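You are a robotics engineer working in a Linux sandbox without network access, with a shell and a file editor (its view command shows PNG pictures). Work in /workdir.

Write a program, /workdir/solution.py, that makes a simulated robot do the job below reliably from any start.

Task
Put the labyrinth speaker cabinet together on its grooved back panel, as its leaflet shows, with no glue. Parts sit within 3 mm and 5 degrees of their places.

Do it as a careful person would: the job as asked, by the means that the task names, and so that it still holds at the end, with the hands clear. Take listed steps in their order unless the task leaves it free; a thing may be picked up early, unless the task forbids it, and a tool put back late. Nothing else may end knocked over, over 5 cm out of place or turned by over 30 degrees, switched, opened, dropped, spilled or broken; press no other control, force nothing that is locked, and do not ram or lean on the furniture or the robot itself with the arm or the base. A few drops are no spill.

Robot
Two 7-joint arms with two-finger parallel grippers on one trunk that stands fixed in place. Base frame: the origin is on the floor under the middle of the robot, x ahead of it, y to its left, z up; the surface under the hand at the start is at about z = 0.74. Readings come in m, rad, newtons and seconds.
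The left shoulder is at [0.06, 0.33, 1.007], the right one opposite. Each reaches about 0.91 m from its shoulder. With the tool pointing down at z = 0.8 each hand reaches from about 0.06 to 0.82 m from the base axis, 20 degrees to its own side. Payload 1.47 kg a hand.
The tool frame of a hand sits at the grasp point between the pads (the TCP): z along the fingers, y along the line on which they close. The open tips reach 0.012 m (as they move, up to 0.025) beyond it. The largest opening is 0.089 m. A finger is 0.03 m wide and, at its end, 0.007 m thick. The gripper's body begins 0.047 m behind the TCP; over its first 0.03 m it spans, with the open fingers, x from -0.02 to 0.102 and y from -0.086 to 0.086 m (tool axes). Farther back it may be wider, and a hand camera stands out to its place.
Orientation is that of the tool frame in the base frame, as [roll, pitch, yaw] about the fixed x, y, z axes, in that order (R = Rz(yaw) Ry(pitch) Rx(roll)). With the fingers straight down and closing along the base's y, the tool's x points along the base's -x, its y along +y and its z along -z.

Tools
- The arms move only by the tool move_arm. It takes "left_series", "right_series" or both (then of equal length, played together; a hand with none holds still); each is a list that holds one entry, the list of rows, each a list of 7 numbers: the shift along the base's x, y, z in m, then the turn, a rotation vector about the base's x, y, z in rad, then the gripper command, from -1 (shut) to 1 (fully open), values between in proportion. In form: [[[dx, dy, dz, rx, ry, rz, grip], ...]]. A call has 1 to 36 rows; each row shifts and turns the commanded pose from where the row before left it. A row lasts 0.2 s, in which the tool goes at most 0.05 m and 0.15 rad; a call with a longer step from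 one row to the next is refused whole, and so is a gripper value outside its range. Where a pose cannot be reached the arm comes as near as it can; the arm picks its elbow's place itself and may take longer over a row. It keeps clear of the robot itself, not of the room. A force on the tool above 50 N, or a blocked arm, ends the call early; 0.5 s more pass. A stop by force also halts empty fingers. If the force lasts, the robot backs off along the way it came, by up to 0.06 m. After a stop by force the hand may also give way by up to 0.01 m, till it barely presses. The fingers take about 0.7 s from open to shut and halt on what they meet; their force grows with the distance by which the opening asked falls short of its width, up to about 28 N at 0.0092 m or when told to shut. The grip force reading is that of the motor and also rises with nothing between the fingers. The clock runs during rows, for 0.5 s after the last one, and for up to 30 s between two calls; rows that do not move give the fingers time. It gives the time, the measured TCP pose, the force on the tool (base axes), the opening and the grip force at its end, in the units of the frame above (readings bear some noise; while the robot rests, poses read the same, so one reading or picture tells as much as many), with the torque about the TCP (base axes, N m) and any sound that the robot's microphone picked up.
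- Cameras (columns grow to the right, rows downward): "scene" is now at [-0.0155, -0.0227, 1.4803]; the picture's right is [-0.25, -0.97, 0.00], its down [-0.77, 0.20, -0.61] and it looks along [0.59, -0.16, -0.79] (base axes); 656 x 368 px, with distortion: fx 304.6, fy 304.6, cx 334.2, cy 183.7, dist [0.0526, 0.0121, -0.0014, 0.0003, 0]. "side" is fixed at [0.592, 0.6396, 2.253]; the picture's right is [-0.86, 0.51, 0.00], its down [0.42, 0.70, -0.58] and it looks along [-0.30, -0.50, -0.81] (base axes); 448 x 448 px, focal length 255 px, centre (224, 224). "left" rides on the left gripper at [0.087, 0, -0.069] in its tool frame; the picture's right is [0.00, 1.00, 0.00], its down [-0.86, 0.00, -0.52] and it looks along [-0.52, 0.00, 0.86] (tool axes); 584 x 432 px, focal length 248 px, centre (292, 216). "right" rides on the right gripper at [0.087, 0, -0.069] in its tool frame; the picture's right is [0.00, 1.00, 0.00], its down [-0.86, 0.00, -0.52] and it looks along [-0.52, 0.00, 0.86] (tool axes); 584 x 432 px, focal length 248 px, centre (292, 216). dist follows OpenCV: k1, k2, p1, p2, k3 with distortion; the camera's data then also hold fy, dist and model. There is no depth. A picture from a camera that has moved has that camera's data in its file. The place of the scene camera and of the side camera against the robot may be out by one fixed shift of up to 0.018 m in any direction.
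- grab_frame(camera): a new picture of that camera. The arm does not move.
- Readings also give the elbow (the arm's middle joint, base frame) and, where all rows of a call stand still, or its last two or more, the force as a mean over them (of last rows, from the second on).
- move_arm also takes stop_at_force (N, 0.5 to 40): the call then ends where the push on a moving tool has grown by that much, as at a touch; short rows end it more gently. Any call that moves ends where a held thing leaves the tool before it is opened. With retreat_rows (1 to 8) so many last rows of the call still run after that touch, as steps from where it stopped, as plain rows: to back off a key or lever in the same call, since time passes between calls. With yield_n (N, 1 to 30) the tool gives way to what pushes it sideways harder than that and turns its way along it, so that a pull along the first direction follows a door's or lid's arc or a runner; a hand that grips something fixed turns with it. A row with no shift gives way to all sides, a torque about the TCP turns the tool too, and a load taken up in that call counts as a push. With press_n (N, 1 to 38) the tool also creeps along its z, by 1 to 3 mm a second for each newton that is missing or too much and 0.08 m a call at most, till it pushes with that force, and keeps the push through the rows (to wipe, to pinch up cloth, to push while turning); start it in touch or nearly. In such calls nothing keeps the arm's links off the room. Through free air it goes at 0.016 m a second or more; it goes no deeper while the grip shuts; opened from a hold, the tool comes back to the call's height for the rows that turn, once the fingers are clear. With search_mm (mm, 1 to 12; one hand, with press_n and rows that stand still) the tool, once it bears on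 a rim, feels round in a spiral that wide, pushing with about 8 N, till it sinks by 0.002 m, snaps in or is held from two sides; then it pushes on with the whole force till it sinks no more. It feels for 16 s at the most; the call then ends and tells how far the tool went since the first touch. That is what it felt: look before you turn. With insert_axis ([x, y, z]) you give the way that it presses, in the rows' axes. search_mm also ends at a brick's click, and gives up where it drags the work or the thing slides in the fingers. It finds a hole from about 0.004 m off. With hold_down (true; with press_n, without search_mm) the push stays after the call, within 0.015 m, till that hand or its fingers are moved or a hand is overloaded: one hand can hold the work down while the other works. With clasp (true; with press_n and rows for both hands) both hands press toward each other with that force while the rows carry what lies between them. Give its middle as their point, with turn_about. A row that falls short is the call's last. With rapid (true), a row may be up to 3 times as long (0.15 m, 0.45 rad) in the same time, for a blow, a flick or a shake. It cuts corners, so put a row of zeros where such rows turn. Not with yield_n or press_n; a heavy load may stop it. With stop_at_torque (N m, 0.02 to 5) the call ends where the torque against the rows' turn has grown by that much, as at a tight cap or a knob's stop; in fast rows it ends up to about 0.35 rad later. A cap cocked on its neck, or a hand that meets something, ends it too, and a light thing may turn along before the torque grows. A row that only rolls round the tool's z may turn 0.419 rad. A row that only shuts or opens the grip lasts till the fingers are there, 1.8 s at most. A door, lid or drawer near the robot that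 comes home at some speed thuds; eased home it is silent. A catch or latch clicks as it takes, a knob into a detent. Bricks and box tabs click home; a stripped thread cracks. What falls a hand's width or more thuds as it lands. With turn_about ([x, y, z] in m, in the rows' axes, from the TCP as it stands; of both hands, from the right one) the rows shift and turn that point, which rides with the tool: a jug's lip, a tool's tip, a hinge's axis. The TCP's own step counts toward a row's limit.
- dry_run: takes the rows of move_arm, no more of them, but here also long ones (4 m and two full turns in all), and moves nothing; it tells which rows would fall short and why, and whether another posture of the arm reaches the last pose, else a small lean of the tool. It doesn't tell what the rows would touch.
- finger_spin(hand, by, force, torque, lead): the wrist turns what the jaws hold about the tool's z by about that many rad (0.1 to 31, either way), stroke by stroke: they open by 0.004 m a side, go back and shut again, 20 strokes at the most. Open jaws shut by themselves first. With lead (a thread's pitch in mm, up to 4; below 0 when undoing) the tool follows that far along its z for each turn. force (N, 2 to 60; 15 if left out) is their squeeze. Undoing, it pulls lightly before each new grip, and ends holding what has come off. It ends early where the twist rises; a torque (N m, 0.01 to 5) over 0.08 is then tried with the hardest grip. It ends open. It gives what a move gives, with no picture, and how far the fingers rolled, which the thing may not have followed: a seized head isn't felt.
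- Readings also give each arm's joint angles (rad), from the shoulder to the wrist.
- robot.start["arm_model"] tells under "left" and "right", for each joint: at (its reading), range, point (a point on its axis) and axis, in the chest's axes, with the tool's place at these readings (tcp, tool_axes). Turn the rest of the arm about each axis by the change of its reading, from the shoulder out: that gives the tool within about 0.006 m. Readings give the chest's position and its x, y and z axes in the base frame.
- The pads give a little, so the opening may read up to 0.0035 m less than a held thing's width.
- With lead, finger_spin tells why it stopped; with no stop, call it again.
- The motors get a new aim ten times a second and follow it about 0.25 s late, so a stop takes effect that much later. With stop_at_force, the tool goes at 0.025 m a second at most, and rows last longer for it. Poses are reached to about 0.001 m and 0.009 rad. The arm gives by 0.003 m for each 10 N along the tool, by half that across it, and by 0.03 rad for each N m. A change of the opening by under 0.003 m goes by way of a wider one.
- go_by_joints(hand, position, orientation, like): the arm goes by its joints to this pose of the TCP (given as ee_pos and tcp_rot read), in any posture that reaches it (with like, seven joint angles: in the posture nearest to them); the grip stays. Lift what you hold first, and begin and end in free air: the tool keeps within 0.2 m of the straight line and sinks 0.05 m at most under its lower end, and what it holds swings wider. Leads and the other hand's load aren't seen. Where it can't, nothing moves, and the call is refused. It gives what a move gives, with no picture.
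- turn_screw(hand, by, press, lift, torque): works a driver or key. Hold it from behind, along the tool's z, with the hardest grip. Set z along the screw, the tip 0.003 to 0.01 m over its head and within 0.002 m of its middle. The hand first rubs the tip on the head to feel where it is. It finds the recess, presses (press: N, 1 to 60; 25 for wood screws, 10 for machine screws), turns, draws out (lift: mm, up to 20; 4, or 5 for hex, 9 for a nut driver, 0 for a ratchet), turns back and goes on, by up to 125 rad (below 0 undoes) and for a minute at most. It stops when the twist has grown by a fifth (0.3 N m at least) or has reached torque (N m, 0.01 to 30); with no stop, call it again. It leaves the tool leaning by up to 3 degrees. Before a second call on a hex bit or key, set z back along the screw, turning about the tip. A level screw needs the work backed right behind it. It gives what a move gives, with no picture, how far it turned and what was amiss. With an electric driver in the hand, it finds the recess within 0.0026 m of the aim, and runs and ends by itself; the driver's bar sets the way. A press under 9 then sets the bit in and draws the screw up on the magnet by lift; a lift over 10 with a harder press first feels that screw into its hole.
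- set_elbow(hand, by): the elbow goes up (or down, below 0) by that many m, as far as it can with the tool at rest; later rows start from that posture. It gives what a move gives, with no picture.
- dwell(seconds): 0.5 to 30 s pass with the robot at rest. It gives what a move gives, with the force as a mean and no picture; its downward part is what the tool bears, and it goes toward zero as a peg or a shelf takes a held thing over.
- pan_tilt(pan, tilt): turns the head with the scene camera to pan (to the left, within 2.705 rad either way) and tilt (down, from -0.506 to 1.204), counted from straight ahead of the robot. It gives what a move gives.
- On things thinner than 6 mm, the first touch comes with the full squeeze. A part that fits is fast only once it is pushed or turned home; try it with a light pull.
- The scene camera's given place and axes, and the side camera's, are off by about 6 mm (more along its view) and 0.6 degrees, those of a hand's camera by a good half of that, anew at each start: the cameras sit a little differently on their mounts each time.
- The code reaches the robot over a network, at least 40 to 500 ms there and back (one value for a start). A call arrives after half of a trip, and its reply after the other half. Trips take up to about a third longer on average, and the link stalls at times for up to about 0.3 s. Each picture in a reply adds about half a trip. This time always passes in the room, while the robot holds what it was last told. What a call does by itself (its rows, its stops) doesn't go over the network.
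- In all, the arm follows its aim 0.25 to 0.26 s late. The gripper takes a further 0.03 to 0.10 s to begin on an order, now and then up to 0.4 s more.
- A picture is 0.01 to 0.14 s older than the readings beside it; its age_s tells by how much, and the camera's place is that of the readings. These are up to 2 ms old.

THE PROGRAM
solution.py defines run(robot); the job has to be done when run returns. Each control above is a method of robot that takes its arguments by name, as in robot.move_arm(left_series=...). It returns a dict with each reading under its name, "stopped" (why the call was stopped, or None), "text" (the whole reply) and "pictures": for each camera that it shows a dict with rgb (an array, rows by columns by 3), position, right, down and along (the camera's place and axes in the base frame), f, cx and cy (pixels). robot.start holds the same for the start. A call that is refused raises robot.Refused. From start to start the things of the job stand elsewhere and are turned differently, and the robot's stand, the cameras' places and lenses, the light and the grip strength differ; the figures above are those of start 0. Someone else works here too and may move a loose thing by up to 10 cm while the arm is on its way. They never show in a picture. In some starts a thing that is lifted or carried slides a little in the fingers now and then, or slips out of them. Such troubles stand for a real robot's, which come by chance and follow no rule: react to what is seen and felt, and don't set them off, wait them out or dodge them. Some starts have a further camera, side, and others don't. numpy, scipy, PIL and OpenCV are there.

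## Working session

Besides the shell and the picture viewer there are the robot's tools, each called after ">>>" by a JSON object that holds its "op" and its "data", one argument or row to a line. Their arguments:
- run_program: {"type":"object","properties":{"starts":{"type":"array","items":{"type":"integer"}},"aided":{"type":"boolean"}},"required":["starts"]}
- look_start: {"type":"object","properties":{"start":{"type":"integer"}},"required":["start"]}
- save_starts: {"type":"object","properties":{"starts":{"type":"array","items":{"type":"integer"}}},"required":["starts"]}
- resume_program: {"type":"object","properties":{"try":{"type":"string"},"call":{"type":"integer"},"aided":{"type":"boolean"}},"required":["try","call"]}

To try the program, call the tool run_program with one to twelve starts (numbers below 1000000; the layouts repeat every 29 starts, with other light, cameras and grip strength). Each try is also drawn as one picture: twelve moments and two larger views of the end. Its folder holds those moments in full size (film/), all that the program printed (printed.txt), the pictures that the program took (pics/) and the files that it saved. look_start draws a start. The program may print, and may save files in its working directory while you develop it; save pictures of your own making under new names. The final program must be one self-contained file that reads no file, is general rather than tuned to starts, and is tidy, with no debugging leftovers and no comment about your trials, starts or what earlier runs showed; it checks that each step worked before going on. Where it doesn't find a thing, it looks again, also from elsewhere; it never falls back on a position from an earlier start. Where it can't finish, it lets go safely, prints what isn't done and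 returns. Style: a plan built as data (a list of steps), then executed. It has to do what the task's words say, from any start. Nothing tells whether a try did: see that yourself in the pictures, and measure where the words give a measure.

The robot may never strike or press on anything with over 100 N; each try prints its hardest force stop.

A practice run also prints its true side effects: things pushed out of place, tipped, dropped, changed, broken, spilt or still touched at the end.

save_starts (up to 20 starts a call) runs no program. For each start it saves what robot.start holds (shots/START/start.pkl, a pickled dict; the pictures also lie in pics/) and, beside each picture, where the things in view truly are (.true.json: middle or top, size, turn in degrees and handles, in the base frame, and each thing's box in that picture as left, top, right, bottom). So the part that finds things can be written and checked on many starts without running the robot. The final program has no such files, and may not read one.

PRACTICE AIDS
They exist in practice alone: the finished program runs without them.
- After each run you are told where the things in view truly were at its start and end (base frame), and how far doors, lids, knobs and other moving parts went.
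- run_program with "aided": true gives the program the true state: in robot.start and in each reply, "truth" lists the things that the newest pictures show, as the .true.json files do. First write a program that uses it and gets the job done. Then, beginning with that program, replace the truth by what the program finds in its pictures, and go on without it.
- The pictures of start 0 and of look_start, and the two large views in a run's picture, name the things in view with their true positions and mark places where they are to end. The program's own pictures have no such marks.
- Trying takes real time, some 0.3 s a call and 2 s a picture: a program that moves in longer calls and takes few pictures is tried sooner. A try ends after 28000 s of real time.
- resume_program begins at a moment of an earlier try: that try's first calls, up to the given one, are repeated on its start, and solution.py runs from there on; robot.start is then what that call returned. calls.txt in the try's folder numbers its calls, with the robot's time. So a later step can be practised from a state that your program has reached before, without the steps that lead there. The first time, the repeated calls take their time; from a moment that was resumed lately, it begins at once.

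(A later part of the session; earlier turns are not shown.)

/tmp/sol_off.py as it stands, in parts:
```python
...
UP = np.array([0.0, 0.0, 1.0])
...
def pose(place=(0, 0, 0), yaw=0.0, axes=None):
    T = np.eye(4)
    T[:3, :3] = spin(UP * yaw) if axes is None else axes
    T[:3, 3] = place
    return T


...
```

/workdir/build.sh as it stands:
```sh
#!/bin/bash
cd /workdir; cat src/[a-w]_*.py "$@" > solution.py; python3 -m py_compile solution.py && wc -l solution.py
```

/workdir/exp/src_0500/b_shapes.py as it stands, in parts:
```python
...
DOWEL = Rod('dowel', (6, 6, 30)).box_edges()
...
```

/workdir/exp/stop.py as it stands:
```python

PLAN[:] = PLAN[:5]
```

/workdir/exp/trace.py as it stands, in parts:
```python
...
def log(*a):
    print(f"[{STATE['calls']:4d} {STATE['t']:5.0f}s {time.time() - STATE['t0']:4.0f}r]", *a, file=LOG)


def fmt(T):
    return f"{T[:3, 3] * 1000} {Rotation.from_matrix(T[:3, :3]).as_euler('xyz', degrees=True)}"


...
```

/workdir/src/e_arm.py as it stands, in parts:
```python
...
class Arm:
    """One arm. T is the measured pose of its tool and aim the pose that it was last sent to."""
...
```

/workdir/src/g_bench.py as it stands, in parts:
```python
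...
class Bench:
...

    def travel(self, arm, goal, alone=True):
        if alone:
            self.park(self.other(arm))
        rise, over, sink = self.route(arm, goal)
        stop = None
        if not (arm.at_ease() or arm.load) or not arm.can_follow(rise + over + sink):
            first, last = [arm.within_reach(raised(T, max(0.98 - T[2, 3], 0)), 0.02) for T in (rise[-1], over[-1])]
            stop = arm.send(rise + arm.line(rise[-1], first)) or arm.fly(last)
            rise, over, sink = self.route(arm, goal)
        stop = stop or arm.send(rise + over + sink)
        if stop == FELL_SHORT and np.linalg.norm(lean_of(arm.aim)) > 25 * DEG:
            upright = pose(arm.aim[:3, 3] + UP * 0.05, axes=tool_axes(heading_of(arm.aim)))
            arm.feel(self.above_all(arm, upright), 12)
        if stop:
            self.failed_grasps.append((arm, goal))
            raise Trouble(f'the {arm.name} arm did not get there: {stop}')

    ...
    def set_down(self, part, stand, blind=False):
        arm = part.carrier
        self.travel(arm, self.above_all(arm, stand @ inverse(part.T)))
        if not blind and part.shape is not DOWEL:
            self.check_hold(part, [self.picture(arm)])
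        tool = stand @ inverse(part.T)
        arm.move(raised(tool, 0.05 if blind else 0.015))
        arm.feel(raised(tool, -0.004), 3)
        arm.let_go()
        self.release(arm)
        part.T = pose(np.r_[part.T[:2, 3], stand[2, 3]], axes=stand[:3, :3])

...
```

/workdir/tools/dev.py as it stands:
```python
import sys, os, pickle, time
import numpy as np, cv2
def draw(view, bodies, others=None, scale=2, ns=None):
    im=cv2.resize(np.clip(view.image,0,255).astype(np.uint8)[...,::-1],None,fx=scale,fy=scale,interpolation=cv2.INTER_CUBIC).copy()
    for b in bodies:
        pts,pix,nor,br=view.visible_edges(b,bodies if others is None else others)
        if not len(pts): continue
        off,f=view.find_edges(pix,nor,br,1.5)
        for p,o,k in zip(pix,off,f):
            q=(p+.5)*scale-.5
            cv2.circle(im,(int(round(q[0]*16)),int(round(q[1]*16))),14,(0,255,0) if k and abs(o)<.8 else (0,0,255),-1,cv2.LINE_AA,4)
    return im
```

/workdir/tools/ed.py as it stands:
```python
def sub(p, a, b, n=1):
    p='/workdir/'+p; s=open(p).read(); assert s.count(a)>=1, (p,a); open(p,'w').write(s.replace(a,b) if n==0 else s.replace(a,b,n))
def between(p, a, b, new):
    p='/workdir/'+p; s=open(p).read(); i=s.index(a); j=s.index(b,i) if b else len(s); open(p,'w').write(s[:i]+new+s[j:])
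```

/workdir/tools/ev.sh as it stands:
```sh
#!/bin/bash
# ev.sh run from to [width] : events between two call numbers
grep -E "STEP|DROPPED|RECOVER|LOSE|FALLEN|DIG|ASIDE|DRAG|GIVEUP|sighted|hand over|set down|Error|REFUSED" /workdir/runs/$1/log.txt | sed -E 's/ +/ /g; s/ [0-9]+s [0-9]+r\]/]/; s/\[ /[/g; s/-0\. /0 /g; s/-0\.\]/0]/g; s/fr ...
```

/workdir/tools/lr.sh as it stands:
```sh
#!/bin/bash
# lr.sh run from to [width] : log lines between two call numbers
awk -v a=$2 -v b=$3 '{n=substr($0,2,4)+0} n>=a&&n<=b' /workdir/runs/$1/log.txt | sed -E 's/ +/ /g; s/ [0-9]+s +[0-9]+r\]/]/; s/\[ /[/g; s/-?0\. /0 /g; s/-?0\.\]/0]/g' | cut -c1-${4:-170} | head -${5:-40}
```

>>> {"op": "resume_program", "data": {
  "try": "035_start79",
  "call": 250
}}

```text
start 79: the program ran to its end; ended at 626 s after 38 calls; force stops 0; side effects: none; picture: runs/038_start79/film.png
truly, at the start (base frame, m): grooved back panel middle [0.456, 0.026, 0.747], turned 107.0 degrees; long wall middle [0.743, 0.225, 0.778], turned -93.0 degrees; long wall middle [0.703, 0.227, 0.778], turned -93.0 degrees; short wall middle [0.663, 0.228, 0.778], turned -93.0 degrees; short wall middle [0.623, 0.23, 0.778], turned -93.0 degrees; walnut divider middle [0.583, 0.232, 0.778], turned -93.0 degrees; walnut divider middle [0.543, 0.234, 0.778], turned -93.0 degrees; walnut divider middle [0.504, 0.236, 0.778], turned -93.0 degrees; foam damper middle [0.649, -0.151, 0.763], turned -171.0 degrees; foam damper middle [0.898, -0.256, 0.763], turned 6.0 degrees; short dowel middle [0.722, -0.21, 0.764], turned -89.0 degrees; short dowel middle [0.723, -0.246, 0.764], turned -89.0 degrees; short dowel middle [0.723, -0.282, 0.764], turned -89.0 degrees; short dowel middle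 [0.724, -0.318, 0.764], turned -89.0 degrees; bamboo baffle middle [0.536, -0.356, 0.774], turned -112.0 degrees; panel rest middle [0.538, -0.351, 0.754], turned -112.0 degrees
truly, at the end (base frame, m): grooved back panel middle [0.457, 0.02, 0.747], turned 107.0 degrees; long wall middle [0.743, 0.225, 0.778], turned -93.0 degrees; long wall middle [0.703, 0.227, 0.778], turned -93.0 degrees; short wall middle [0.663, 0.229, 0.778], turned -93.0 degrees; short wall middle [0.623, 0.23, 0.778], turned -93.0 degrees; walnut divider middle [0.458, 0.085, 0.779], turned -163.0 degrees; walnut divider middle [0.436, 0.026, 0.779], turned -163.0 degrees; walnut divider middle [0.488, -0.011, 0.779], turned 17.0 degrees; foam damper middle [0.461, 0.006, 0.778], turned 107.0 degrees; foam damper middle [0.388, 0.24, 0.763], turned 0.0 degrees; bamboo baffle middle [0.536, -0.356, 0.774], turned -112.0 degrees; panel rack middle [0.623, 0.23, 0.75], turned -93.0 degrees; black banana plug middle [0.53, 0.605, 0.746], turned -90.0 degrees; green banana plug middle [0.53, 0.445, 0.746], turned -90.0 degrees; blue banana plug middle [0.53, 0.565, 0.746], turned -90.0 degrees; black banana plug middle [0.53, 0.645, 0.746], turned -90.0 degrees
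second damper: the right arm did not get there: fell short
second damper: the right arm did not get there: fell short
second damper: the right arm did not get there: fell short
second damper: the right arm did not get there: fell short
second damper: the right arm did not get there: fell short
second damper: the right arm did not get there: fell short
second damper: the right arm did not get there: fell short
second damper: the right arm did not get there: fell short
second damper: the right arm did not get there: fell short
Cannot go on: the right arm did not get there: fell short
The right hand is not clear: the right arm did not get there: fell short
Not done: second damper
```

```bash
cd /workdir; tools/lr.sh 038_start79 250 258 200 14
```

```text
[250] STEP second damper
[250] pick damper left at [388.6 239.9 763. ] [0 0 0] grasp [0 0 14.6] [180 0 0] spare 0.384 wrist 0.37
[251] move_arm right {} [339.9 240.5 800.9] [-179.6 -60.3 -0.3] F [1.3 -0.3 -0.3] op 55.9 ['right hand out of reach, approached as far as the arm can: row 1 (row '] 
[252] RECOVER Trouble the right arm did not get there: fell short
[253] move_arm right {'stop_at_force': 12} [340 240.5 800.9] [-179.6 -60.3 -0.3] F [-0.3 -0.9 0.5] op 55.9 ['right hand out of reach, approached as far as the arm can: row 1 (row '] 
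[254] move_arm right {} [340 240.5 800.9] [-179.6 -60.3 -0.3] F [-0.4 0.3 0.3] op 55.9 ['right hand out of reach, approached as far as the arm can: row 1 (row '] 
[254] STEP second damper
[254] pick damper left at [388.6 239.9 763. ] [0 0 0] grasp [0 0 14.6] [180 0 0] spare 0.384 wrist 0.37
[255] move_arm right {} [339.9 240.5 800.9] [-179.6 -60.3 -0.3] F [-0.5 -1. -0.3] op 55.9 ['right hand out of reach, approached as far as the arm can: row 1 (row '] 
[256] RECOVER Trouble the right arm did not get there: fell short
[257] move_arm right {'stop_at_force': 12} [339.9 240.5 800.9] [-179.6 -60.3 -0.3] F [-0.6 -0.7 -0.7] op 55.9 ['right hand out of reach, approached as far as the arm can: row 1 (row '] 
[258] move_arm right {} [339.9 240.5 800.9] [-179.6 -60.3 -0.3] F [-0.3 -0.9 -0.1] op 55.9 ['right hand out of reach, approached as far as the arm can: row 1 (row '] 
[258] STEP second damper
[258] pick damper left at [388.6 239.9 763. ] [0 0 0] grasp [0 0 14.6] [180 0 0] spare 0.384 wrist 0.37
```

```bash
cd /workdir; sed -n 249,260p runs/038_start79/calls.txt; sed -n 254,262p runs/037_start79/calls.txt; grep -n "FELL_SHORT" -A3 solution.py | head -30
```

```text
249 514.6 s move_arm
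250 515.7 s move_arm
251 517.0 s move_arm
252 525.0 s move_arm
253 526.0 s move_arm
254 527.0 s move_arm
255 528.2 s move_arm
256 536.3 s move_arm
257 537.2 s move_arm
258 538.3 s move_arm
259 539.5 s move_arm
260 547.5 s move_arm
254 527.0 s move_arm
255 528.2 s move_arm
256 529.3 s move_arm
257 530.2 s move_arm
258 538.8 s move_arm
259 541.4 s move_arm
260 543.9 s move_arm
261 548.5 s go_by_joints
262 551.1 s move_arm
747:FELL_SHORT = 'fell short'
748-PRESS_DOWN = dict(insert_axis=[0, 0, -1])
749-
750-
--
850:        stop = reply['stopped'] or (FELL_SHORT if astray else None)
851-        there = np.linalg.norm(shift) < 1.5 * MM and np.linalg.norm(turn) < 0.015
852-        self.aim = goal if there and not stop and not pressed else self.T.copy()
853-        if self.load and ('left the tool' in str(stop) or self.opening < max(self.grasp.width - 5 * MM, 1.5 * MM)):
--
1371:        if stop == FELL_SHORT and np.linalg.norm(lean_of(arm.aim)) > 25 * DEG:
1372-            upright = pose(arm.aim[:3, 3] + UP * 0.05, axes=tool_axes(heading_of(arm.aim)))
1373-            arm.feel(self.above_all(arm, upright), 12)
1374-        if stop:
```

```bash
cd /workdir; sed -n 1,8p runs/038_start79/log.txt | cut -c1-250; cat > exp/dbg.py <<'E'

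_take = Arm.take
def take(self, reply, goal, pressed=False):
    try: return _take(self, reply, goal, pressed)
    finally: log('    take', self.name, fmt(self.T), 'goal', fmt(goal), reply['stopped'], [l[:300] for l in reply['text'].split('\n') if ':' not in l[:30] or 'reach' in l])
Arm.take = take
MOST_SETBACKS = 0
E
./build.sh exp/trace.py exp/stop.py exp/dbg.py
```

```text
[ 250     0s    0r] STEP second damper
[ 250     0s    0r]  pick damper left at [388.6 239.9 763. ] [0. 0. 0.] grasp [ 0.   0.  14.6] [180.   0.   0.] spare 0.384 wrist 0.37
[ 251   517s    1r]     move_arm right {} [339.9 240.5 800.9] [-179.6  -60.3   -0.3] F [ 1.3 -0.3 -0.3] op 55.9 ['right hand out of reach, approached as far as the arm can: row 1 (row '] 
[ 252   525s    6r] RECOVER Trouble the right arm did not get there: fell short
[ 253   526s    6r]     move_arm right {'stop_at_force': 12} [340.  240.5 800.9] [-179.6  -60.3   -0.3] F [-0.3 -0.9  0.5] op 55.9 ['right hand out of reach, approached as far as the arm can: row 1 (row '] 
[ 254   527s    7r]     move_arm right {} [340.  240.5 800.9] [-179.6  -60.3   -0.3] F [-0.4  0.3  0.3] op 55.9 ['right hand out of reach, approached as far as the arm can: row 1 (row '] 
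[ 254   527s    7r] STEP second damper
[ 254   527s    7r]  pick damper left at [388.6 239.9 763. ] [0. 0. 0.] grasp [ 0.   0.  14.6] [180.   0.   0.] spare 0.384 wrist 0.37
2460 solution.py
```

>>> {"op": "resume_program", "data": {
  "try": "035_start79",
  "call": 250
}}

```text
start 79: the program ran to its end; ended at 536 s after 6 calls; force stops 0; side effects: none; picture: runs/039_start79/film.png
truly, at the start (base frame, m): grooved back panel middle [0.456, 0.026, 0.747], turned 107.0 degrees; long wall middle [0.743, 0.225, 0.778], turned -93.0 degrees; long wall middle [0.703, 0.227, 0.778], turned -93.0 degrees; short wall middle [0.663, 0.228, 0.778], turned -93.0 degrees; short wall middle [0.623, 0.23, 0.778], turned -93.0 degrees; walnut divider middle [0.583, 0.232, 0.778], turned -93.0 degrees; walnut divider middle [0.543, 0.234, 0.778], turned -93.0 degrees; walnut divider middle [0.504, 0.236, 0.778], turned -93.0 degrees; foam damper middle [0.649, -0.151, 0.763], turned -171.0 degrees; foam damper middle [0.898, -0.256, 0.763], turned 6.0 degrees; short dowel middle [0.722, -0.21, 0.764], turned -89.0 degrees; short dowel middle [0.723, -0.246, 0.764], turned -89.0 degrees; short dowel middle [0.723, -0.282, 0.764], turned -89.0 degrees; short dowel middle [0.724, -0.318, 0.764], turned -89.0 degrees; bamboo baffle middle [0.536, -0.356, 0.774], turned -112.0 degrees; panel rest middle [0.538, -0.351, 0.754], turned -112.0 degrees
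truly, at the end (base frame, m): grooved back panel middle [0.457, 0.02, 0.747], turned 107.0 degrees; long wall middle [0.743, 0.225, 0.778], turned -93.0 degrees; long wall middle [0.703, 0.227, 0.778], turned -93.0 degrees; short wall middle [0.663, 0.229, 0.778], turned -93.0 degrees; short wall middle [0.623, 0.23, 0.778], turned -93.0 degrees; walnut divider middle [0.458, 0.085, 0.779], turned -163.0 degrees; walnut divider middle [0.436, 0.026, 0.779], turned -163.0 degrees; walnut divider middle [0.488, -0.011, 0.779], turned 17.0 degrees; foam damper middle [0.461, 0.006, 0.778], turned 107.0 degrees; foam damper middle [0.388, 0.24, 0.763], turned 0.0 degrees; bamboo baffle middle [0.536, -0.356, 0.774], turned -112.0 degrees; panel rack middle [0.623, 0.23, 0.75], turned -93.0 degrees; black banana plug middle [0.53, 0.605, 0.746], turned -90.0 degrees; green banana plug middle [0.53, 0.445, 0.746], turned -90.0 degrees; blue banana plug middle [0.53, 0.565, 0.746], turned -90.0 degrees; black banana plug middle [0.53, 0.645, 0.746], turned -90.0 degrees
second damper: the right arm did not get there: fell short
Cannot go on: the right arm did not get there: fell short
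The right hand is not clear: the right arm did not get there: fell short
Not done: second damper
```

```bash
cd /workdir; grep take runs/039_start79/log.txt | sed -E 's/ +/ /g' | cut -c1-500 | head
```

```text
[ 251 517s 1r] take right [339.9 240.5 800.9] [-179.6 -60.3 -0.3] goal [340. 240.5 980. ] [-179.6 -60.3 -0.3] None ['right hand out of reach, approached as far as the arm can: row 1 (row 1: the arm would meet the other arm; short by 0.017 m and 0.0 rad)', "right joints allow a turn about the tool's z of: [1.222, -0.698]"]
[ 252 525s 5r] take right [339.9 240.5 800.9] [-179.6 -60.3 -0.3] goal [339.9 240.5 843.9] [-180. -11. -0.1] None ["right joints allow a turn about the tool's z of: [1.222, -0.698]"]
[ 253 526s 6r] take right [340. 240.5 800.9] [-179.6 -60.3 -0.3] goal [322.5 240.5 810.8] [-179.6 -60.3 -0.3] None ['right hand out of reach, approached as far as the arm can: row 1 (row 1: the arm would meet the other arm; short by 0.004 m and 0.0 rad)', "right joints allow a turn about the tool's z of: [1.222, -0.698]"]
[ 254 527s 6r] take right [339.9 240.5 800.9] [-179.6 -60.3 -0.3] goal [340. 240.5 854.7] [-179.6 -60.3 -0.3] None ['right hand out of reach, approached as far as the arm can: row 1 (row 1: the arm would meet the other arm; short by 0.018 m and 0.0 rad)', "right joints allow a turn about the tool's z of: [1.222, -0.698]"]
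[ 255 528s 7r] take right [340. 240.5 800.9] [-179.6 -60.3 -0.3] goal [339.9 240.5 980. ] [-179.6 -60.3 -0.3] None ['right hand out of reach, approached as far as the arm can: row 1 (row 1: the arm would meet the other arm; short by 0.018 m and 0.0 rad)', "right joints allow a turn about the tool's z of: [1.222, -0.698]"]
[ 256 536s 10r] take right [340. 240.5 800.9] [-179.6 -60.3 -0.3] goal [340. 240.5 843.9] [-180. -11. -0.1] None ["right joints allow a turn about the tool's z of: [1.222, -0.698]"]
```

```bash
cd /workdir; python - <<'E'
import sys; sys.path.insert(0,'tools')
from ed import *
sub('src/g_bench.py',"upright = pose(arm.aim[:3, 3] + UP * 0.05, axes","upright = pose(arm.aim[:3, 3] + (0.04, 0, 0.05), axes")
sub('src/g_bench.py','''    def travel(self, arm, goal, alone=True):
''','''    def travel(self, arm, goal, alone=True):
        """Takes a hand to a pose. A leaning hand that gets stuck on the way is stood upright."""
''')
E
rm exp/resume.txt; ./build.sh exp/trace.py
```

```text
2452 solution.py
```

>>> {"op": "run_program", "data": {
  "starts": [224,230,220,228],
  "aided": true
}}

```text
start 224: the program ran to its end; ended at 854 s after 533 calls; force stops 0; side effects: none; picture: runs/040_start224/film.png
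truly, at the start (base frame, m): grooved back panel middle [0.456, 0.026, 0.747], turned 107.0 degrees; long wall middle [0.743, 0.225, 0.778], turned -93.0 degrees; long wall middle [0.703, 0.227, 0.778], turned -93.0 degrees; short wall middle [0.663, 0.228, 0.778], turned -93.0 degrees; short wall middle [0.623, 0.23, 0.778], turned -93.0 degrees; walnut divider middle [0.583, 0.232, 0.778], turned -93.0 degrees; walnut divider middle [0.543, 0.234, 0.778], turned -93.0 degrees; walnut divider middle [0.504, 0.236, 0.778], turned -93.0 degrees; foam damper middle [0.649, -0.151, 0.763], turned -171.0 degrees; foam damper middle [0.898, -0.256, 0.763], turned 6.0 degrees; short dowel middle [0.722, -0.21, 0.764], turned -89.0 degrees; short dowel middle [0.723, -0.246, 0.764], turned -89.0 degrees; bamboo baffle middle [0.536, -0.356, 0.774], turned -112.0 degrees; panel rack middle [0.623, 0.23, 0.75], turned -93.0 degrees; green banana plug middle [0.53, 0.445, 0.746], turned -90.0 degrees; panel rest middle [0.538, -0.351, 0.754], turned -112.0 degrees
truly, at the end (base frame, m): grooved back panel middle [0.457, 0.02, 0.747], turned 107.0 degrees; long wall middle [0.391, 0.0, 0.779], turned 107.0 degrees; long wall middle [0.523, 0.04, 0.779], turned 107.0 degrees; short wall middle [0.426, 0.124, 0.779], turned -163.0 degrees; short wall middle [0.488, -0.085, 0.779], turned 17.0 degrees; short dowel middle [0.548, -0.042, 0.808], turned 102.0 degrees; short dowel middle [0.499, 0.121, 0.808], turned 92.0 degrees; bamboo baffle middle [0.457, 0.019, 0.815], turned 107.0 degrees; black banana plug middle [0.53, 0.605, 0.746], turned -90.0 degrees; blue banana plug middle [0.53, 0.565, 0.746], turned -90.0 degrees; black banana plug middle [0.53, 0.645,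 0.746], turned -90.0 degrees; blue banana plug middle [0.53, 0.525, 0.746], turned -90.0 degrees; blue terminal pack middle [0.48, -0.705, 0.75], turned -3.0 degrees; green banana plug middle [0.53, 0.485, 0.746], turned -90.0 degrees; green banana plug middle [0.53, 0.445, 0.746], turned -90.0 degrees; black lead middle [0.654, 0.625, 0.742]
The cabinet is assembled.

start 230: the program ran to its end; ended at 913 s after 559 calls; force stops 0; side effects: none; picture: runs/040_start230/film.png
truly, at the start (base frame, m): grooved back panel middle [0.535, -0.13, 0.747], turned -15.0 degrees; long wall middle [0.642, 0.294, 0.778], turned -67.0 degrees; long wall middle [0.606, 0.278, 0.778], turned -67.0 degrees; short wall middle [0.569, 0.262, 0.778], turned -67.0 degrees; short wall middle [0.532, 0.246, 0.778], turned -67.0 degrees; walnut divider middle [0.495, 0.23, 0.778], turned -67.0 degrees; walnut divider middle [0.459, 0.215, 0.778], turned -67.0 degrees; walnut divider middle [0.422, 0.199, 0.778], turned -67.0 degrees; foam damper middle [0.895, 0.173, 0.763], turned -135.0 degrees; foam damper middle [0.452, 0.092, 0.763], turned -111.0 degrees; short dowel middle [0.727, -0.211, 0.764], turned -94.0 degrees; bamboo baffle middle [0.539, -0.333, 0.774], turned -113.0 degrees; panel rest middle [0.541, -0.328, 0.754], turned -113.0 degrees; black banana plug middle [0.53, 0.605, 0.746], turned -90.0 degrees; black banana plug middle [0.53, 0.645, 0.746], turned -90.0 degrees; blue banana plug middle [0.53, 0.565, 0.746], turned -90.0 degrees
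truly, at the end (base frame, m): grooved back panel middle [0.538, -0.133, 0.747], turned -14.0 degrees; long wall middle [0.555, -0.066, 0.779], turned -14.0 degrees; long wall middle [0.521, -0.2, 0.779], turned -14.0 degrees; short wall middle [0.643, -0.16, 0.779], turned 76.0 degrees; short wall middle [0.432, -0.106, 0.779], turned -104.0 degrees; walnut divider middle [0.593, -0.166, 0.779], turned -105.0 degrees; walnut divider middle [0.554, -0.118, 0.779], turned -104.0 degrees; walnut divider middle [0.496, -0.141, 0.779], turned -104.0 degrees; foam damper middle [0.574, -0.142, 0.778], turned -14.0 degrees; foam damper middle [0.526, -0.13, 0.778], turned -14.0 degrees; bamboo baffle middle [0.538, -0.134, 0.815], turned -14.0 degrees; black banana plug middle [0.53, 0.605, 0.746], turned -90.0 degrees; blue banana plug middle [0.53, 0.565, 0.746], turned -90.0 degrees; black banana plug middle [0.53, 0.645, 0.746], turned -90.0 degrees; blue banana plug middle [0.53, 0.525, 0.746], turned -90.0 degrees; blue terminal pack middle [0.48, -0.705, 0.75], turned -3.0 degrees
second damper: the damper has moved in the fingers
The cabinet is assembled.

start 220: the program ran to its end; ended at 1078 s after 583 calls; force stops 0; side effects: none; picture: runs/040_start220/film.png
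truly, at the start (base frame, m): grooved back panel middle [0.597, -0.015, 0.747], turned -180.0 degrees; long wall middle [0.724, 0.248, 0.778], turned -82.0 degrees; long wall middle [0.684, 0.242, 0.778], turned -82.0 degrees; short wall middle [0.645, 0.237, 0.778], turned -82.0 degrees; short wall middle [0.605, 0.231, 0.778], turned -82.0 degrees; walnut divider middle [0.566, 0.225, 0.778], turned -82.0 degrees; walnut divider middle [0.526, 0.22, 0.778], turned -82.0 degrees; walnut divider middle [0.487, 0.214, 0.778], turned -82.0 degrees; foam damper middle [0.837, 0.343, 0.763], turned 70.0 degrees; foam damper middle [0.763, -0.302, 0.763], turned -156.0 degrees; short dowel middle [0.664, -0.222, 0.764], turned -79.0 degrees; short dowel middle [0.671, -0.257, 0.764], turned -79.0 degrees; bamboo baffle middle [0.5, -0.317, 0.774], turned -104.0 degrees; yellow capacitor middle [0.36, -0.655, 0.75], turned -6.0 degrees; black coil middle [0.33, -0.74, 0.75], turned -90.0 degrees; blue terminal pack middle [0.48, -0.655, 0.75], turned -3.0 degrees
truly, at the end (base frame, m): grooved back panel middle [0.594, -0.015, 0.747], turned -179.0 degrees; long wall middle [0.594, -0.084, 0.779], turned 1.0 degrees; long wall middle [0.593, 0.055, 0.779], turned -179.0 degrees; short wall middle [0.485, -0.016, 0.779], turned 91.0 degrees; short wall middle [0.703, -0.013, 0.779], turned -89.0 degrees; walnut divider middle [0.531, 0.003, 0.779], turned 91.0 degrees; walnut divider middle [0.582, -0.033, 0.779], turned 90.0 degrees; walnut divider middle [0.632, 0.004, 0.779], turned 91.0 degrees; foam damper middle [0.557, -0.016, 0.778], turned 0.0 degrees; foam damper middle [0.607, -0.014, 0.778], turned -180.0 degrees; bamboo baffle middle [0.593, -0.015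, 0.815], turned -179.0 degrees; blue terminal pack middle [0.48, -0.655, 0.75], turned -3.0 degrees; blue banana plug middle [0.53, 0.615, 0.746], turned -90.0 degrees; blue banana plug middle [0.53, 0.575, 0.746], turned -90.0 degrees; black banana plug middle [0.53, 0.655, 0.746], turned -90.0 degrees; green banana plug middle [0.53, 0.535, 0.746], turned -90.0 degrees
first damper: the damper has left the fingers
first long wall: the long wall has left the fingers
The cabinet is assembled.

start 228: the program ran to its end; ended at 1053 s after 555 calls; force stops 0; side effects: none; picture: runs/040_start228/film.png
truly, at the start (base frame, m): grooved back panel middle [0.435, 0.094, 0.747], turned 6.0 degrees; long wall middle [0.732, 0.336, 0.778], turned -68.0 degrees; long wall middle [0.694, 0.321, 0.778], turned -68.0 degrees; short wall middle [0.657, 0.306, 0.778], turned -68.0 degrees; short wall middle [0.62, 0.292, 0.778], turned -68.0 degrees; walnut divider middle [0.583, 0.277, 0.778], turned -68.0 degrees; walnut divider middle [0.546, 0.262, 0.778], turned -68.0 degrees; walnut divider middle [0.508, 0.247, 0.778], turned -68.0 degrees; foam damper middle [0.861, 0.233, 0.763], turned -112.0 degrees; foam damper middle [0.723, -0.358, 0.763], turned 162.0 degrees; short dowel middle [0.71, -0.095, 0.764], turned -80.0 degrees; short dowel middle [0.716, -0.13, 0.764], turned -80.0 degrees; short dowel middle [0.722, -0.166, 0.764], turned -80.0 degrees; short dowel middle [0.728, -0.201, 0.764], turned -80.0 degrees; bamboo baffle middle [0.531, -0.308, 0.774], turned -116.0 degrees; blue terminal pack middle [0.48, -0.655, 0.75], turned -3.0 degrees
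truly, at the end (base frame, m): grooved back panel middle [0.431, 0.093, 0.747], turned 6.0 degrees; long wall middle [0.424, 0.162, 0.779], turned 6.0 degrees; long wall middle [0.437, 0.024, 0.779], turned -175.0 degrees; short wall middle [0.539, 0.103, 0.779], turned 95.0 degrees; short wall middle [0.323, 0.083, 0.779], turned -84.0 degrees; walnut divider middle [0.494, 0.08, 0.779], turned -85.0 degrees; walnut divider middle [0.441, 0.112, 0.779], turned -84.0 degrees; walnut divider middle [0.395, 0.071, 0.779], turned -84.0 degrees; foam damper middle [0.468, 0.097, 0.778], turned -175.0 degrees; foam damper middle [0.418, 0.091, 0.778], turned -174.0 degrees; short dowel middle [0.522, 0.032, 0.808], turned -160.0 degrees; short dowel middle [0.509, 0.17, 0.808], turned -160.0 degrees; bamboo baffle middle [0.43, 0.093, 0.815], turned 5.0 degrees; blue terminal pack middle [0.48, -0.655, 0.75], turned -3.0 degrees; blue banana plug middle [0.53, 0.615, 0.746], turned -90.0 degrees; blue banana plug middle [0.53, 0.575, 0.746], turned -90.0 degrees
truly, parts that move: kit box inner wall turns from 90 (shut) to 0 (open) degrees: 0 at the start, 0 to 0 on the way, 0 at the end
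The cabinet is assembled.
```

```bash
cd /workdir; cat runs/035*/log.txt runs/040*/log.txt | grep -E "move_arm|go_by" | grep -oE "\['.*'\]|\[\".*\"\]" | sed -E 's/[0-9]+(\.[0-9]+)?/N/g' | sort | uniq -c | sort -rn | cut -c1-200 | head -20; for r in 040_start224 040_start230 040_start220 040_start228; do echo == $r; tools/ev.sh $r | head -14; done; tools/lr.sh 040_start230 176 200 170 24
```

```text
    111 ['stopped in row N (right hand): the force on the tool changed by as muc']
     82 ['stopped in row N (left hand): the force on the tool changed by as much']
     24 ['right hand out of reach, approached as far as the arm can: row N (row ']
     13 ['stopped in row N (right hand): the force on the tool changed by as mu']
     11 ['stopped in row N (left hand): the force on the tool changed by as muc']
      3 ['the left forearm leant on something, up to N N']
      3 ['stopped in row N (left hand): the held thing left the tool; the comman']
      1 ['stopped in row N (right hand): the held thing left the tool; the comma']
== 040_start224
[174] STEP second damper
[182] move set down [390. -210. 763.] [0. 0. 30.] value 9.2
== 040_start230
[175] STEP second damper
[184] move set down [510. 60. 763.] [0. 0. 0.] value 8.3
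[187] Astray the damper has moved in the fingers
[206] FALLEN damper v[39, 40, 41] -> [513.3 62.5 763.3] [0 0.8 -28. ] 2s ('free', 0.81) TRUE [514. 63. 763.] yaw 151.0 tilt 0
[233] STEP first short wall
[233] ASIDE baffle
== 040_start220
[140] STEP first damper
[155] Astray the damper has left the fingers
[164] FALLEN damper v[33, 34, 35] -> [763.1 -303.2 763. ] [-90. 0. 23.9] 2s ('flat', 0.93) TRUE [763. -303. 763.] yaw -156.0 tilt 0
[190] STEP second damper
[200] move set down [360. 0. 763.] [0. 0. 0.] value 7.6
[293] STEP first long wall
[303] Astray the long wall has left the fingers
[312] FALLEN long wall v[59, 60, 61] -> [686.2 242.7 777.6] [3.6 -0.1 -82.6] 3s ('free', 0.82) TRUE [685. 243. 778.] yaw -83.0 tilt 0
== 040_start228
[166] STEP second damper
[179] move set down [420. -90. 763.] [0. 0. 0.] value 7.7
[178] fit damper v[37] r5 sup 0.81/74 moved [0.4 0.4 0 ] [0 0 -0.8] -> [895.1 172.6 763. ] [0 0 -135.9]
[183] holds 40.0 F [0.2 -0.3 0.1] q [0 1.3 0.4 0.8 0.1 0.3 -0.7]
[184] move set down [510 60 763.] [0 0 0] value 8.3
[187] hold damper v[38] moved [0 0 0] [0 0 0] raised sup 0.14
[187] RECOVER Astray the damper has moved in the fingers
[191] move_arm left {'stop_at_force': 3} [-107.3 178.9 -15.7] [-0.1 -0.2 -29.8] F [0.5 -0.1 0.5] op 39.6 ['stopped in row 15 (left hand): the force on the tool changed by
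[194] LOSE damper [512. 59.5 763. ] [0 0 -44.]
[198] go_by_joints left {} [539.2 81.7 980.6] [180 -13.2 -141. ] F [0.4 -0.5 0.3] op 88.2 [] [-0.1 0.4 0.6 1.6 0 1.3 -2. ]
```

```bash
cd /workdir; python - <<'E'
import sys; sys.path.insert(0,'tools')
from ed import *
sub('src/g_bench.py',"        if not blind and part.shape is not DOWEL:\n","        if not (blind or arm.grasp.slack or part.shape is DOWEL):\n")
E
cat src/b_shapes.py src/c_vision.py
```

```text
# ---------------------------------------------------------------- the kit's shapes

AXES = np.eye(3)
WOOD, BLUE = 1, -1


def grid(*ranges):
    return np.stack(np.meshgrid(*ranges, indexing='ij'), -1).reshape(-1, len(ranges))


def rectangle(x, y):
    return [(-x, -y), (x, -y), (x, y), (-x, y)]


def box_distance(points, T, half):
    """The distance of points from a box, below zero inside it."""
    beyond = np.abs(apply(inverse(T), points)) - half
    return np.linalg.norm(np.maximum(beyond, 0), axis=-1) + np.minimum(beyond.max(-1), 0)


def box_skin(half, spacing):
    """Points all over the surface of a box."""
    points = grid(*[np.linspace(-h, h, int(np.ceil(2 * h / spacing)) + 1) for h in half])
    return points[(np.abs(points) > half - 1e-6).any(1)]


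class Shape:
    """A box with sampled edges. A sample holds a point, a tangent, the normals of the two faces
    that meet there, their widths, and a flag that says that the first face is the brighter one."""

    def __init__(self, name, size_mm, tint=WOOD):
        self.name, self.tint = name, tint
        self.half = np.array(size_mm) * MM / 2
        self.corners = grid(*[(-1, 1)] * 3) * self.half
        self.core = grid(*[np.linspace(2 * MM - h, h - 2 * MM, 1 + int(h > 8 * MM) + int(h / 0.02))
                           if h > 8 * MM else [0] for h in self.half])
        self.skin = box_skin(self.half, 8 * MM)
        self.rows = np.zeros((0, 15))

    def add(self, *row):
        self.rows = np.vstack([self.rows, np.hstack(row)])

    def edge(self, a, b, first, second, first_width, second_width, bright=False):
        length = np.linalg.norm(b - a)
        count = int(max(length / (3 * MM), min(length / (1.2 * MM), 7), 1))
        margin = min(1.5 * MM, length / 2)
        for along in np.linspace(margin, length - margin, count):
            self.add(a + unit(b - a) * along, np.cross(first, second), first, second,
                     first_width, second_width, bright)

    def rim(self, points_mm, depth=1.0, bright=False, closed=True):
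        """Adds a line of edges of the top face, which lies to the left of it."""
        points = [np.array([x * MM, y * MM, self.half[2]]) for x, y in points_mm]
        for a, b in zip(points, points[1:] + points[:closed]):
            self.edge(a, b, UP, np.cross(unit(b - a), UP), 1.0, depth, bright)
        return self

    def hole(self, x, y, radius):
        for angle in np.linspace(0, 2 * np.pi, int(max(16, 2.5 * radius)), endpoint=False):
            out = spin(UP * angle)[:, 0]
            point = np.array([x * MM, y * MM, self.half[2]]) + out * radius * MM
            self.add(point, np.cross(out, UP), UP, -out, 1.0, 1.0, True)
        return self

    def box_edges(self, bevel=0.0):
        for i, j, k in ((2, 0, 1), (2, 1, 0), (0, 1, 2)):
            for si, sj in grid((1, -1), (1, -1)):
                middle = (AXES[i] * si + AXES[j] * sj) * (self.half - bevel * MM)
                reach = AXES[k] * self.half[k]
                self.edge(middle - reach, middle + reach, AXES[i] * si, AXES[j] * sj,
                          2 * self.half[j], 2 * self.half[i])
        return self

    def edges(self, eye):
        return self.rows

    def depth_below(self, T):
        """How far the shape reaches below its middle at this pose."""
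        return np.abs(T[..., 2, :3]) @ self.half

    def laid_flat(self, T):
        """The nearest axes with which the shape stands on a face."""
        k = np.abs(T[2, :3]).argmax()
        return Rotation.align_vectors([UP * np.sign(T[2, k])], [T[:3, k]])[0].as_matrix() @ T[:3, :3]


class Rod(Shape):
    """A round rod along z, whose outline depends on where it is seen from."""

    def edges(self, eye):
        radius, end = self.half[0], self.half[2]
        facing = np.arctan2(eye[1], eye[0])
        aside = np.arccos(min(radius / np.hypot(eye[0], eye[1]), 1.0))
        rest = np.r_[unit(eye), unit(eye), 1.0, 1.0, 0]
        rows = []
        for side in (1, -1):
            out = spin(UP * (facing + side * aside))[:, 0]
            for z in np.linspace(2 * MM - end, end - 2 * MM, 20):
                rows.append(np.r_[out * radius + UP * z, UP, rest])
            for angle in facing + np.pi * (side * eye[2] > end) + np.linspace(-0.9, 0.9, 9):
                out = spin(UP * angle)[:, 0]
                rows.append(np.r_[out * radius + UP * side * end, np.cross(UP, out), rest])
        return np.array(rows)

    def depth_below(self, T):
        upright = np.abs(T[..., 2, 2])
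        return upright * self.half[2] + np.sqrt(np.maximum(1 - upright ** 2, 0)) * self.half[0]


class Cushion(Shape):
    """A box with rounded edges, of which only the outline is sharp."""
    rounding = 2.5 * MM

    def edges(self, eye):
        points, tangents, first, second = np.split(self.rows[:, :12], 4, axis=1)
        inner = points - (first + second) * self.rounding
        sight = unit(eye - inner)
        out = unit(np.cross(tangents, sight))
        out *= np.sign((out * (first + second)).sum(1, keepdims=True))
        keep = (first * sight).sum(1) * (second * sight).sum(1) < 0
        keep &= (np.abs(inner) <= self.half - self.rounding + 1e-6).all(1)
        rest = np.tile([1.0, 1.0, 0], (len(points), 1))
        return np.hstack([inner + out * self.rounding, tangents, sight, sight, rest])[keep]


def make_panel():
    x, y, w, e = 102.8, 62.8, 4.7, 25.4
    land = [(-x, -y), (-38 - w, -y), (-38 - w, e), (-38 + w, e), (-38 + w, -y),
            (62 - w, -y), (62 - w, e), (62 + w, e), (62 + w, -y), (x, -y), (x, y),
            (12 + w, y), (12 + w, -e), (12 - w, -e), (12 - w, y), (-x, y)]
    shape = Shape('back panel', (240, 160, 15)).rim(rectangle(120, 80), 15 * MM, True)
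    return shape.rim(rectangle(115.2, 75.2)[::-1], bright=True).rim(land, bright=True)


def make_baffle():
    shape = Shape('baffle', (240, 160, 12)).rim(rectangle(120, 80), 12 * MM).hole(-72.3, 0, 26.5)
    for ends in (((71.3, -42), (71.3, 42)), ((77, 47.3), (93, 47.3)),
                 ((98.7, 42), (98.7, -42)), ((93, -47.3), (77, -47.3))):
        shape.rim(ends, bright=True, closed=False)
    for x, y in rectangle(85, 69):
        shape.hole(x, y, 3.3)
    shape.core = shape.core[(np.abs(shape.core[:, 0]) < 0.04) | (np.abs(shape.core[:, 0]) > 0.105)
                            | (np.abs(shape.core[:, 1]) > 0.055)]
    return shape


def composite(base, riders):
    """One shape for a base with things on it, made of the upward edges of them all."""
    shape = Shape(base.name, 2 * base.half / MM)
    pieces = [(base, np.eye(4))] + riders
    shape.core = np.vstack([apply(T, piece.core) for piece, T in pieces])
    for piece, T in pieces:
        directions = piece.rows[:, 3:12].reshape(-1, 3) @ T[:3, :3].T
        rows = np.hstack([apply(T, piece.rows[:, :3]), directions.reshape(-1, 9), piece.rows[:, 12:]])
        keep = np.maximum(rows[:, 8], rows[:, 11]) > 0.7
        for other, S in riders:
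            keep &= box_distance(rows[:, :3] + UP * 5 * MM, S, other.half) > 2 * MM
        shape.rows = np.vstack([shape.rows, rows[keep]])
    return shape


PANEL = make_panel()
BAFFLE = make_baffle()
DIVIDER = Shape('divider', (88, 9, 60)).box_edges(0.25)
SHORT_WALL = Shape('short wall', (125, 12, 60)).box_edges(0.2)
LONG_WALL = Shape('long wall', (230, 12, 60)).box_edges().hole(-85, 0, 3.2).hole(85, 0, 3.2)
DAMPER = Cushion('damper', (39, 46, 46), BLUE).box_edges()
DOWEL = Rod('dowel', (6, 6, 30)).box_edges()
BLOCK = Shape('dowel block', (150, 40, 20)).box_edges()
RACK = Shape('rack', (80, 280, 20)).box_edges()
REST = Shape('baffle rest', (120, 100, 28)).box_edges()
MOUTH = Shape('dowel hole', (44, 12, 60)).hole(0, 0, 3.2)
MOUTH.rim([(-22, -6), (22, -6)], 0.06, closed=False).rim([(22, 6), (-22, 6)], 0.06, closed=False)
CABINET = Shape('cabinet', (230, 150, 160))
CLEARING = Shape('clearing', (110, 110, 200))

BOARDS = (DIVIDER, SHORT_WALL, LONG_WALL)
GROOVE_DEPTH, BOARD_HEIGHT = 6 * MM, 31.5 * MM
IN_RACK = [(board, pose((0, 0.04 * (slot - 3), 0.028)))
           for slot, board in enumerate([DIVIDER] * 3 + [SHORT_WALL] * 2 + [LONG_WALL] * 2)]
IN_BLOCK = [(DOWEL, pose((0.036 * (hole - 1.5), 0, 0.014))) for hole in range(4)]
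UNDER_BAFFLE = pose((-0.005, 0, -0.02))


# How far a thing may be from where it is thought to be: three shifts and three turns.
ON_TABLE = (0.01, 0.01, 1e-6, 1e-6, 1e-6, 0.1)
IN_HAND = np.array([0.002, 0.0002, 0.0001, 0.003, 0.04, 0.003])
SEATED = np.array([0.0004, 0.0004, 0.0001, 0.004, 0.004, 0.004])
ON_RIM = (0.002, 0.002, 0.0003, 0.004, 0.004, 0.006)
MOUTH_PLAY = (0.001, 0.002, 1e-6, 1e-6, 1e-6, 0.003)
FREE = (0.004, 0.004, 0.004, 0.06, 0.06, 0.06)
MOUNT_PLAY = (0.004, 0.004, 0.006, 0.007, 0.007, 0.007)


@dataclass(eq=False)
class Body:
    """A thing at the pose T, which is relative to its carrier: a hand, another body or nothing.
    Sightings are the views in which a fallen part was found."""
    shape: Shape
    T: np.ndarray
    carrier: object = None
    play: tuple = ON_TABLE
    sightings: tuple = ()

    def where(self, tools=None):
        return self.T if self.carrier is None else self.carrier.where(tools) @ self.T

    def in_hand(self):
        return self.carrier.in_hand() if isinstance(self.carrier, Body) else self.carrier is not None

    def distance_from(self, other):
        return box_distance(apply(self.where(), self.shape.skin), other.where(), other.shape.half).min()

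    def pass_to(self, carrier):
        T = self.where()
        self.carrier, self.T = carrier, T if carrier is None else inverse(carrier.where()) @ T


# ---------------------------------------------------------------- cameras and edge fitting

CAMERA_MOUNT = pose((0.0867, 0, -0.0693), axes=spin((0, -31.12 * DEG, 0)) @ spin(UP * np.pi / 2))
# A finger from its tip back: half its width, its thickness, and from where to where behind the tip (mm).
FINGER = ((15, 7, 0, 10), (15, 12.5, 10, 40), (14, 19, 40, 51), (10, 24, 51, 57), (10, 49, 57, 90))


def finger_reach(opening):
    """How far the fingertips stand beyond the tool point."""
    return 0.0242 - (opening / 2 - 0.005) ** 2 / 0.125


def gripper_boxes(opening):
    """The gripper as (pose, half size) boxes in the tool frame."""
    half, tip = opening / 2 / MM, finger_reach(opening) / MM
    spans = [((-23, 23), (-52, 52), (-75, -47)), ((-48, 33), (-52, 52), (-170, -75)),
             ((60, 102), (-18, 18), (-100, -72))]
    for side in (1, -1):
        for width, thickness, front, back in FINGER:
            spans.append(((-width, width), (side * half, side * (half + thickness)), (tip - back, tip - front)))
    return [(pose(np.mean(s, axis=1) * MM), np.ptp(s, axis=1) * MM / 2) for s in spans]


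def first_hit(eye, rays, T, half):
    """The multiple of each ray at which it enters a box, or infinity."""
    start = apply(inverse(T), eye)
    step = rays @ T[:3, :3]
    step[np.abs(step) < 1e-9] = 1e-9
    a, b = (-half - start) / step, (half - start) / step
    enter, leave = np.minimum(a, b).max(-1), np.maximum(a, b).min(-1)
    return np.where((enter < leave) & (leave > 0), enter, np.inf)


class View:
    """A picture of a hand's camera, with the state of both hands when it was taken."""

    def __init__(self, arm, picture, arms):
        self.arm = arm
        self.image = np.asarray(picture['rgb'], np.float32)
        self.shade = np.log(cv2.GaussianBlur(self.image, (0, 0), 0.7) + 6)
        self.warmth = self.shade[..., 0] - self.shade[..., 2]
        self.focal = picture['f']
        self.centre = np.array([picture['cx'], picture['cy']]) - 0.5
        self.tools = {a.name: a.T.copy() for a in arms}
        given = np.stack([picture['right'], picture['down'], picture['along']], 1)
        self.tools[arm.name][:3, :3] = spin(turn_of(given)) @ CAMERA_MOUNT[:3, :3].T
        self.hands = [(self.tools[a.name] @ T, half + 1.5 * MM)
                      for a in arms for T, half in gripper_boxes(a.opening)
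                      if a is not arm or T[0, 3] < 0.05]

    @property
    def camera(self):
        return self.tools[self.arm.name] @ self.arm.mount

    def project(self, points):
        q = apply(inverse(self.camera), points)
        return q[..., :2] / np.maximum(q[..., 2:], 1e-3) * self.focal + self.centre

    def in_frame(self, pixels, margin=4):
        return ((pixels[..., 0] > margin) & (pixels[..., 0] < self.image.shape[1] - 1 - margin)
                & (pixels[..., 1] > margin) & (pixels[..., 1] < self.image.shape[0] - 55))

    def sample(self, pixels, image=None):
        pixels = pixels.astype(np.float32)
        return cv2.remap(self.image if image is None else image, pixels[..., 0], pixels[..., 1],
                         cv2.INTER_CUBIC, borderMode=cv2.BORDER_REPLICATE)

    def hides(self, points, body, others):
        """Tells for each point of the body whether a hand or another body lies before it."""
        eye = self.camera[:3, 3]
        boxes = self.hands + [(b.where(self.tools), b.shape.half + 0.5 * MM) for b in others if b is not body]
        nearest = np.min([first_hit(eye, points - eye, T, half) for T, half in boxes], axis=0)
        return nearest < 1 - 1.5 * MM / np.linalg.norm(points - eye, axis=1)

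    def visible_edges(self, body, others):
        """The body's edge samples that show: body points, pixels, normals and brightness flags."""
        T = body.where(self.tools)
        eye = self.camera[:3, 3]
        rows = body.shape.edges(apply(inverse(T), eye))
        points, first, second = apply(T, rows[:, :3]), rows[:, 6:9] @ T[:3, :3].T, rows[:, 9:12] @ T[:3, :3].T
        pixels = self.project(points)
        along = unit(self.project(points + rows[:, 3:6] @ T[:3, :3].T * 1e-4) - pixels)
        normals = np.stack([along[:, 1], -along[:, 0]], 1)
        sight = eye - points
        scale = self.focal / (sight ** 2).sum(1)
        widths = [(face * sight).sum(1) * scale * rows[:, column]
                  for face, column in ((first, 12), (second, 13))]
        sliver = ((widths[0] > 0.6) & (widths[0] < 2.5)) | ((widths[1] > 0.6) & (widths[1] < 2.5))
        keep = (np.maximum(*widths) > 2.5) & ~sliver & self.in_frame(pixels)
        keep &= (widths[0] > 0) | (rows[:, 14] == 0)
        keep[keep] = ~self.hides(points[keep], body, others)
        return rows[keep, :3], pixels[keep], normals[keep], rows[keep, 14] > 0

    def hole_darkness(self, wall, T, others):
        """Above zero as far as a long wall's holes show where the pose T has them, below as far as they do not."""
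        total = 0.0
        for x in (-85, 85):
            points = apply(T, grid((x, x - 8, x + 8), [0], [30]) * MM)
            pixels, facing = self.project(points), unit(self.camera[:3, 3] - points[0]) @ T[:3, 2]
            if facing > 0.2 and self.in_frame(pixels).all() and not self.hides(points, wall, others).any():
                hole, *beside = self.sample(pixels[None], self.shade)[0].mean(1)
                total += facing * (min(min(beside) - hole, 0.5) - 0.15)
        return total

    def edge_profiles(self, pixels, normals, bright, reach):
        """Edge strength across each edge sample, at the returned offsets in pixels."""
        step = 0.25 if reach < 3 else 0.5
        offsets = np.arange(-reach - 2, reach + 2.01, step)
        line = pixels[:, None] + normals[:, None] * offsets[None, :, None]
        along = np.stack([-normals[:, 1], normals[:, 0]], 1)[:, None]
        colours = sum(self.sample(line + along * k) for k in (-1, 0, 1)) / 3
        slope = gaussian_filter1d(colours, 0.65 / step, axis=1, order=1) / step
        strength = np.sqrt((slope ** 2).mean(2))
        strength[bright[:, None] & (slope[..., :2].mean(2) < 0)] = 0
        level = colours.mean(2).mean(1, keepdims=True)
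        return offsets, strength / (1.5 + 0.02 * level)

    def find_edges(self, pixels, normals, bright, reach):
        """For each edge sample, the offset of the best edge within reach, and whether there is one."""
        offsets, strength = self.edge_profiles(pixels, normals, bright, reach)
        left, middle, right = strength[:, :-2], strength[:, 1:-1], strength[:, 2:]
        peak = (middle >= left) & (middle > right) & (middle > 1) & (np.abs(offsets[1:-1]) <= reach)
        merit = peak * np.sqrt(middle) * np.exp(-0.5 * (offsets[1:-1] / reach) ** 2)
        pick = np.arange(len(merit)), merit.argmax(1)
        a, b, c = left[pick], middle[pick], right[pick]
        fine = 0.5 * (a - c) / np.minimum(a - 2 * b + c, -1e-6) * (offsets[1] - offsets[0])
        return offsets[1:-1][pick[1]] + fine, merit[pick] > 0


@dataclass
class Fit:
    """Of count edge samples, the share that lies on an edge, and the same weighed by how well."""
    count: int
    support: float = 0.0
    merit: float = 0.0


def fit(body, views, others, play=ON_TABLE, reaches=(6, 4, 3, 2, 1.5, 1.5), calibrate=()):
    """Moves the body with all that it carries till its edges lie on those in the pictures. Its
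    play is given in its carrier's axes. The cameras of the arms in calibrate are adjusted too."""
    start = body.T.copy()
    pieces = [body] + [other for other in others if other.carrier is body]
    size = 6 + 6 * len(calibrate)
    prior = np.diag(np.concatenate([play] + [MOUNT_PLAY] * len(calibrate)) ** -2.0)
    axes = np.kron(np.eye(2), start[:3, :3])
    prior[:6, :6] = axes.T @ prior[:6, :6] @ axes
    for reach in reaches:
        slopes, misses, total = [], [], 0
        for view, piece in [(v, p) for v in views for p in pieces]:
            points, pixels, normals, bright = view.visible_edges(piece, others)
            total += len(points)
            if not len(points):
                continue
            offsets, found = view.find_edges(pixels, normals, bright, reach)
            points, normals = points[found] if piece is body else apply(piece.T, points[found]), normals[found]
            relative = inverse(view.camera) @ body.where(view.tools)
            q = apply(relative, points)
            pull = np.c_[normals, -(normals * q[:, :2]).sum(1) / q[:, 2]] * view.focal / q[:, 2:]
            local = pull @ relative[:3, :3]
            slope = np.zeros((len(points), size))
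            slope[:, :6] = np.c_[local, np.cross(points, local)]
            if view.arm in calibrate:
                first = 6 + 6 * calibrate.index(view.arm)
                slope[:, first:first + 6] = -np.c_[pull, np.cross(q, pull)]
            slopes.append(slope)
            misses.append(offsets[found])
        if sum(map(len, misses)) < 6:
            return Fit(total)
        slope, miss = np.vstack(slopes), np.concatenate(misses)
        moved = [inverse(start) @ body.T] + [inverse(CAMERA_MOUNT) @ arm.mount for arm in calibrate]
        moved = np.concatenate([np.r_[T[:3, 3], turn_of(T)] for T in moved])
        step = np.zeros(size)
        for scale in np.geomspace(reach / 2, max(reach / 6, 0.3), 6):
            weight = 1 / (1 + ((miss - slope @ step) / scale) ** 2)
            normal = slope.T @ (slope * weight[:, None]) + prior
            step = np.linalg.solve(normal, slope.T @ (miss * weight) - prior @ moved)
        body.T = body.T @ twist(step[:6])
        for i, arm in enumerate(calibrate):
            arm.mount = arm.mount @ twist(step[6 + 6 * i:12 + 6 * i])
    miss = np.abs(miss - slope @ step)
    return Fit(total, np.sum(miss < 0.8) / total, np.sum(np.exp(-2 * miss ** 2)) / total)
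```

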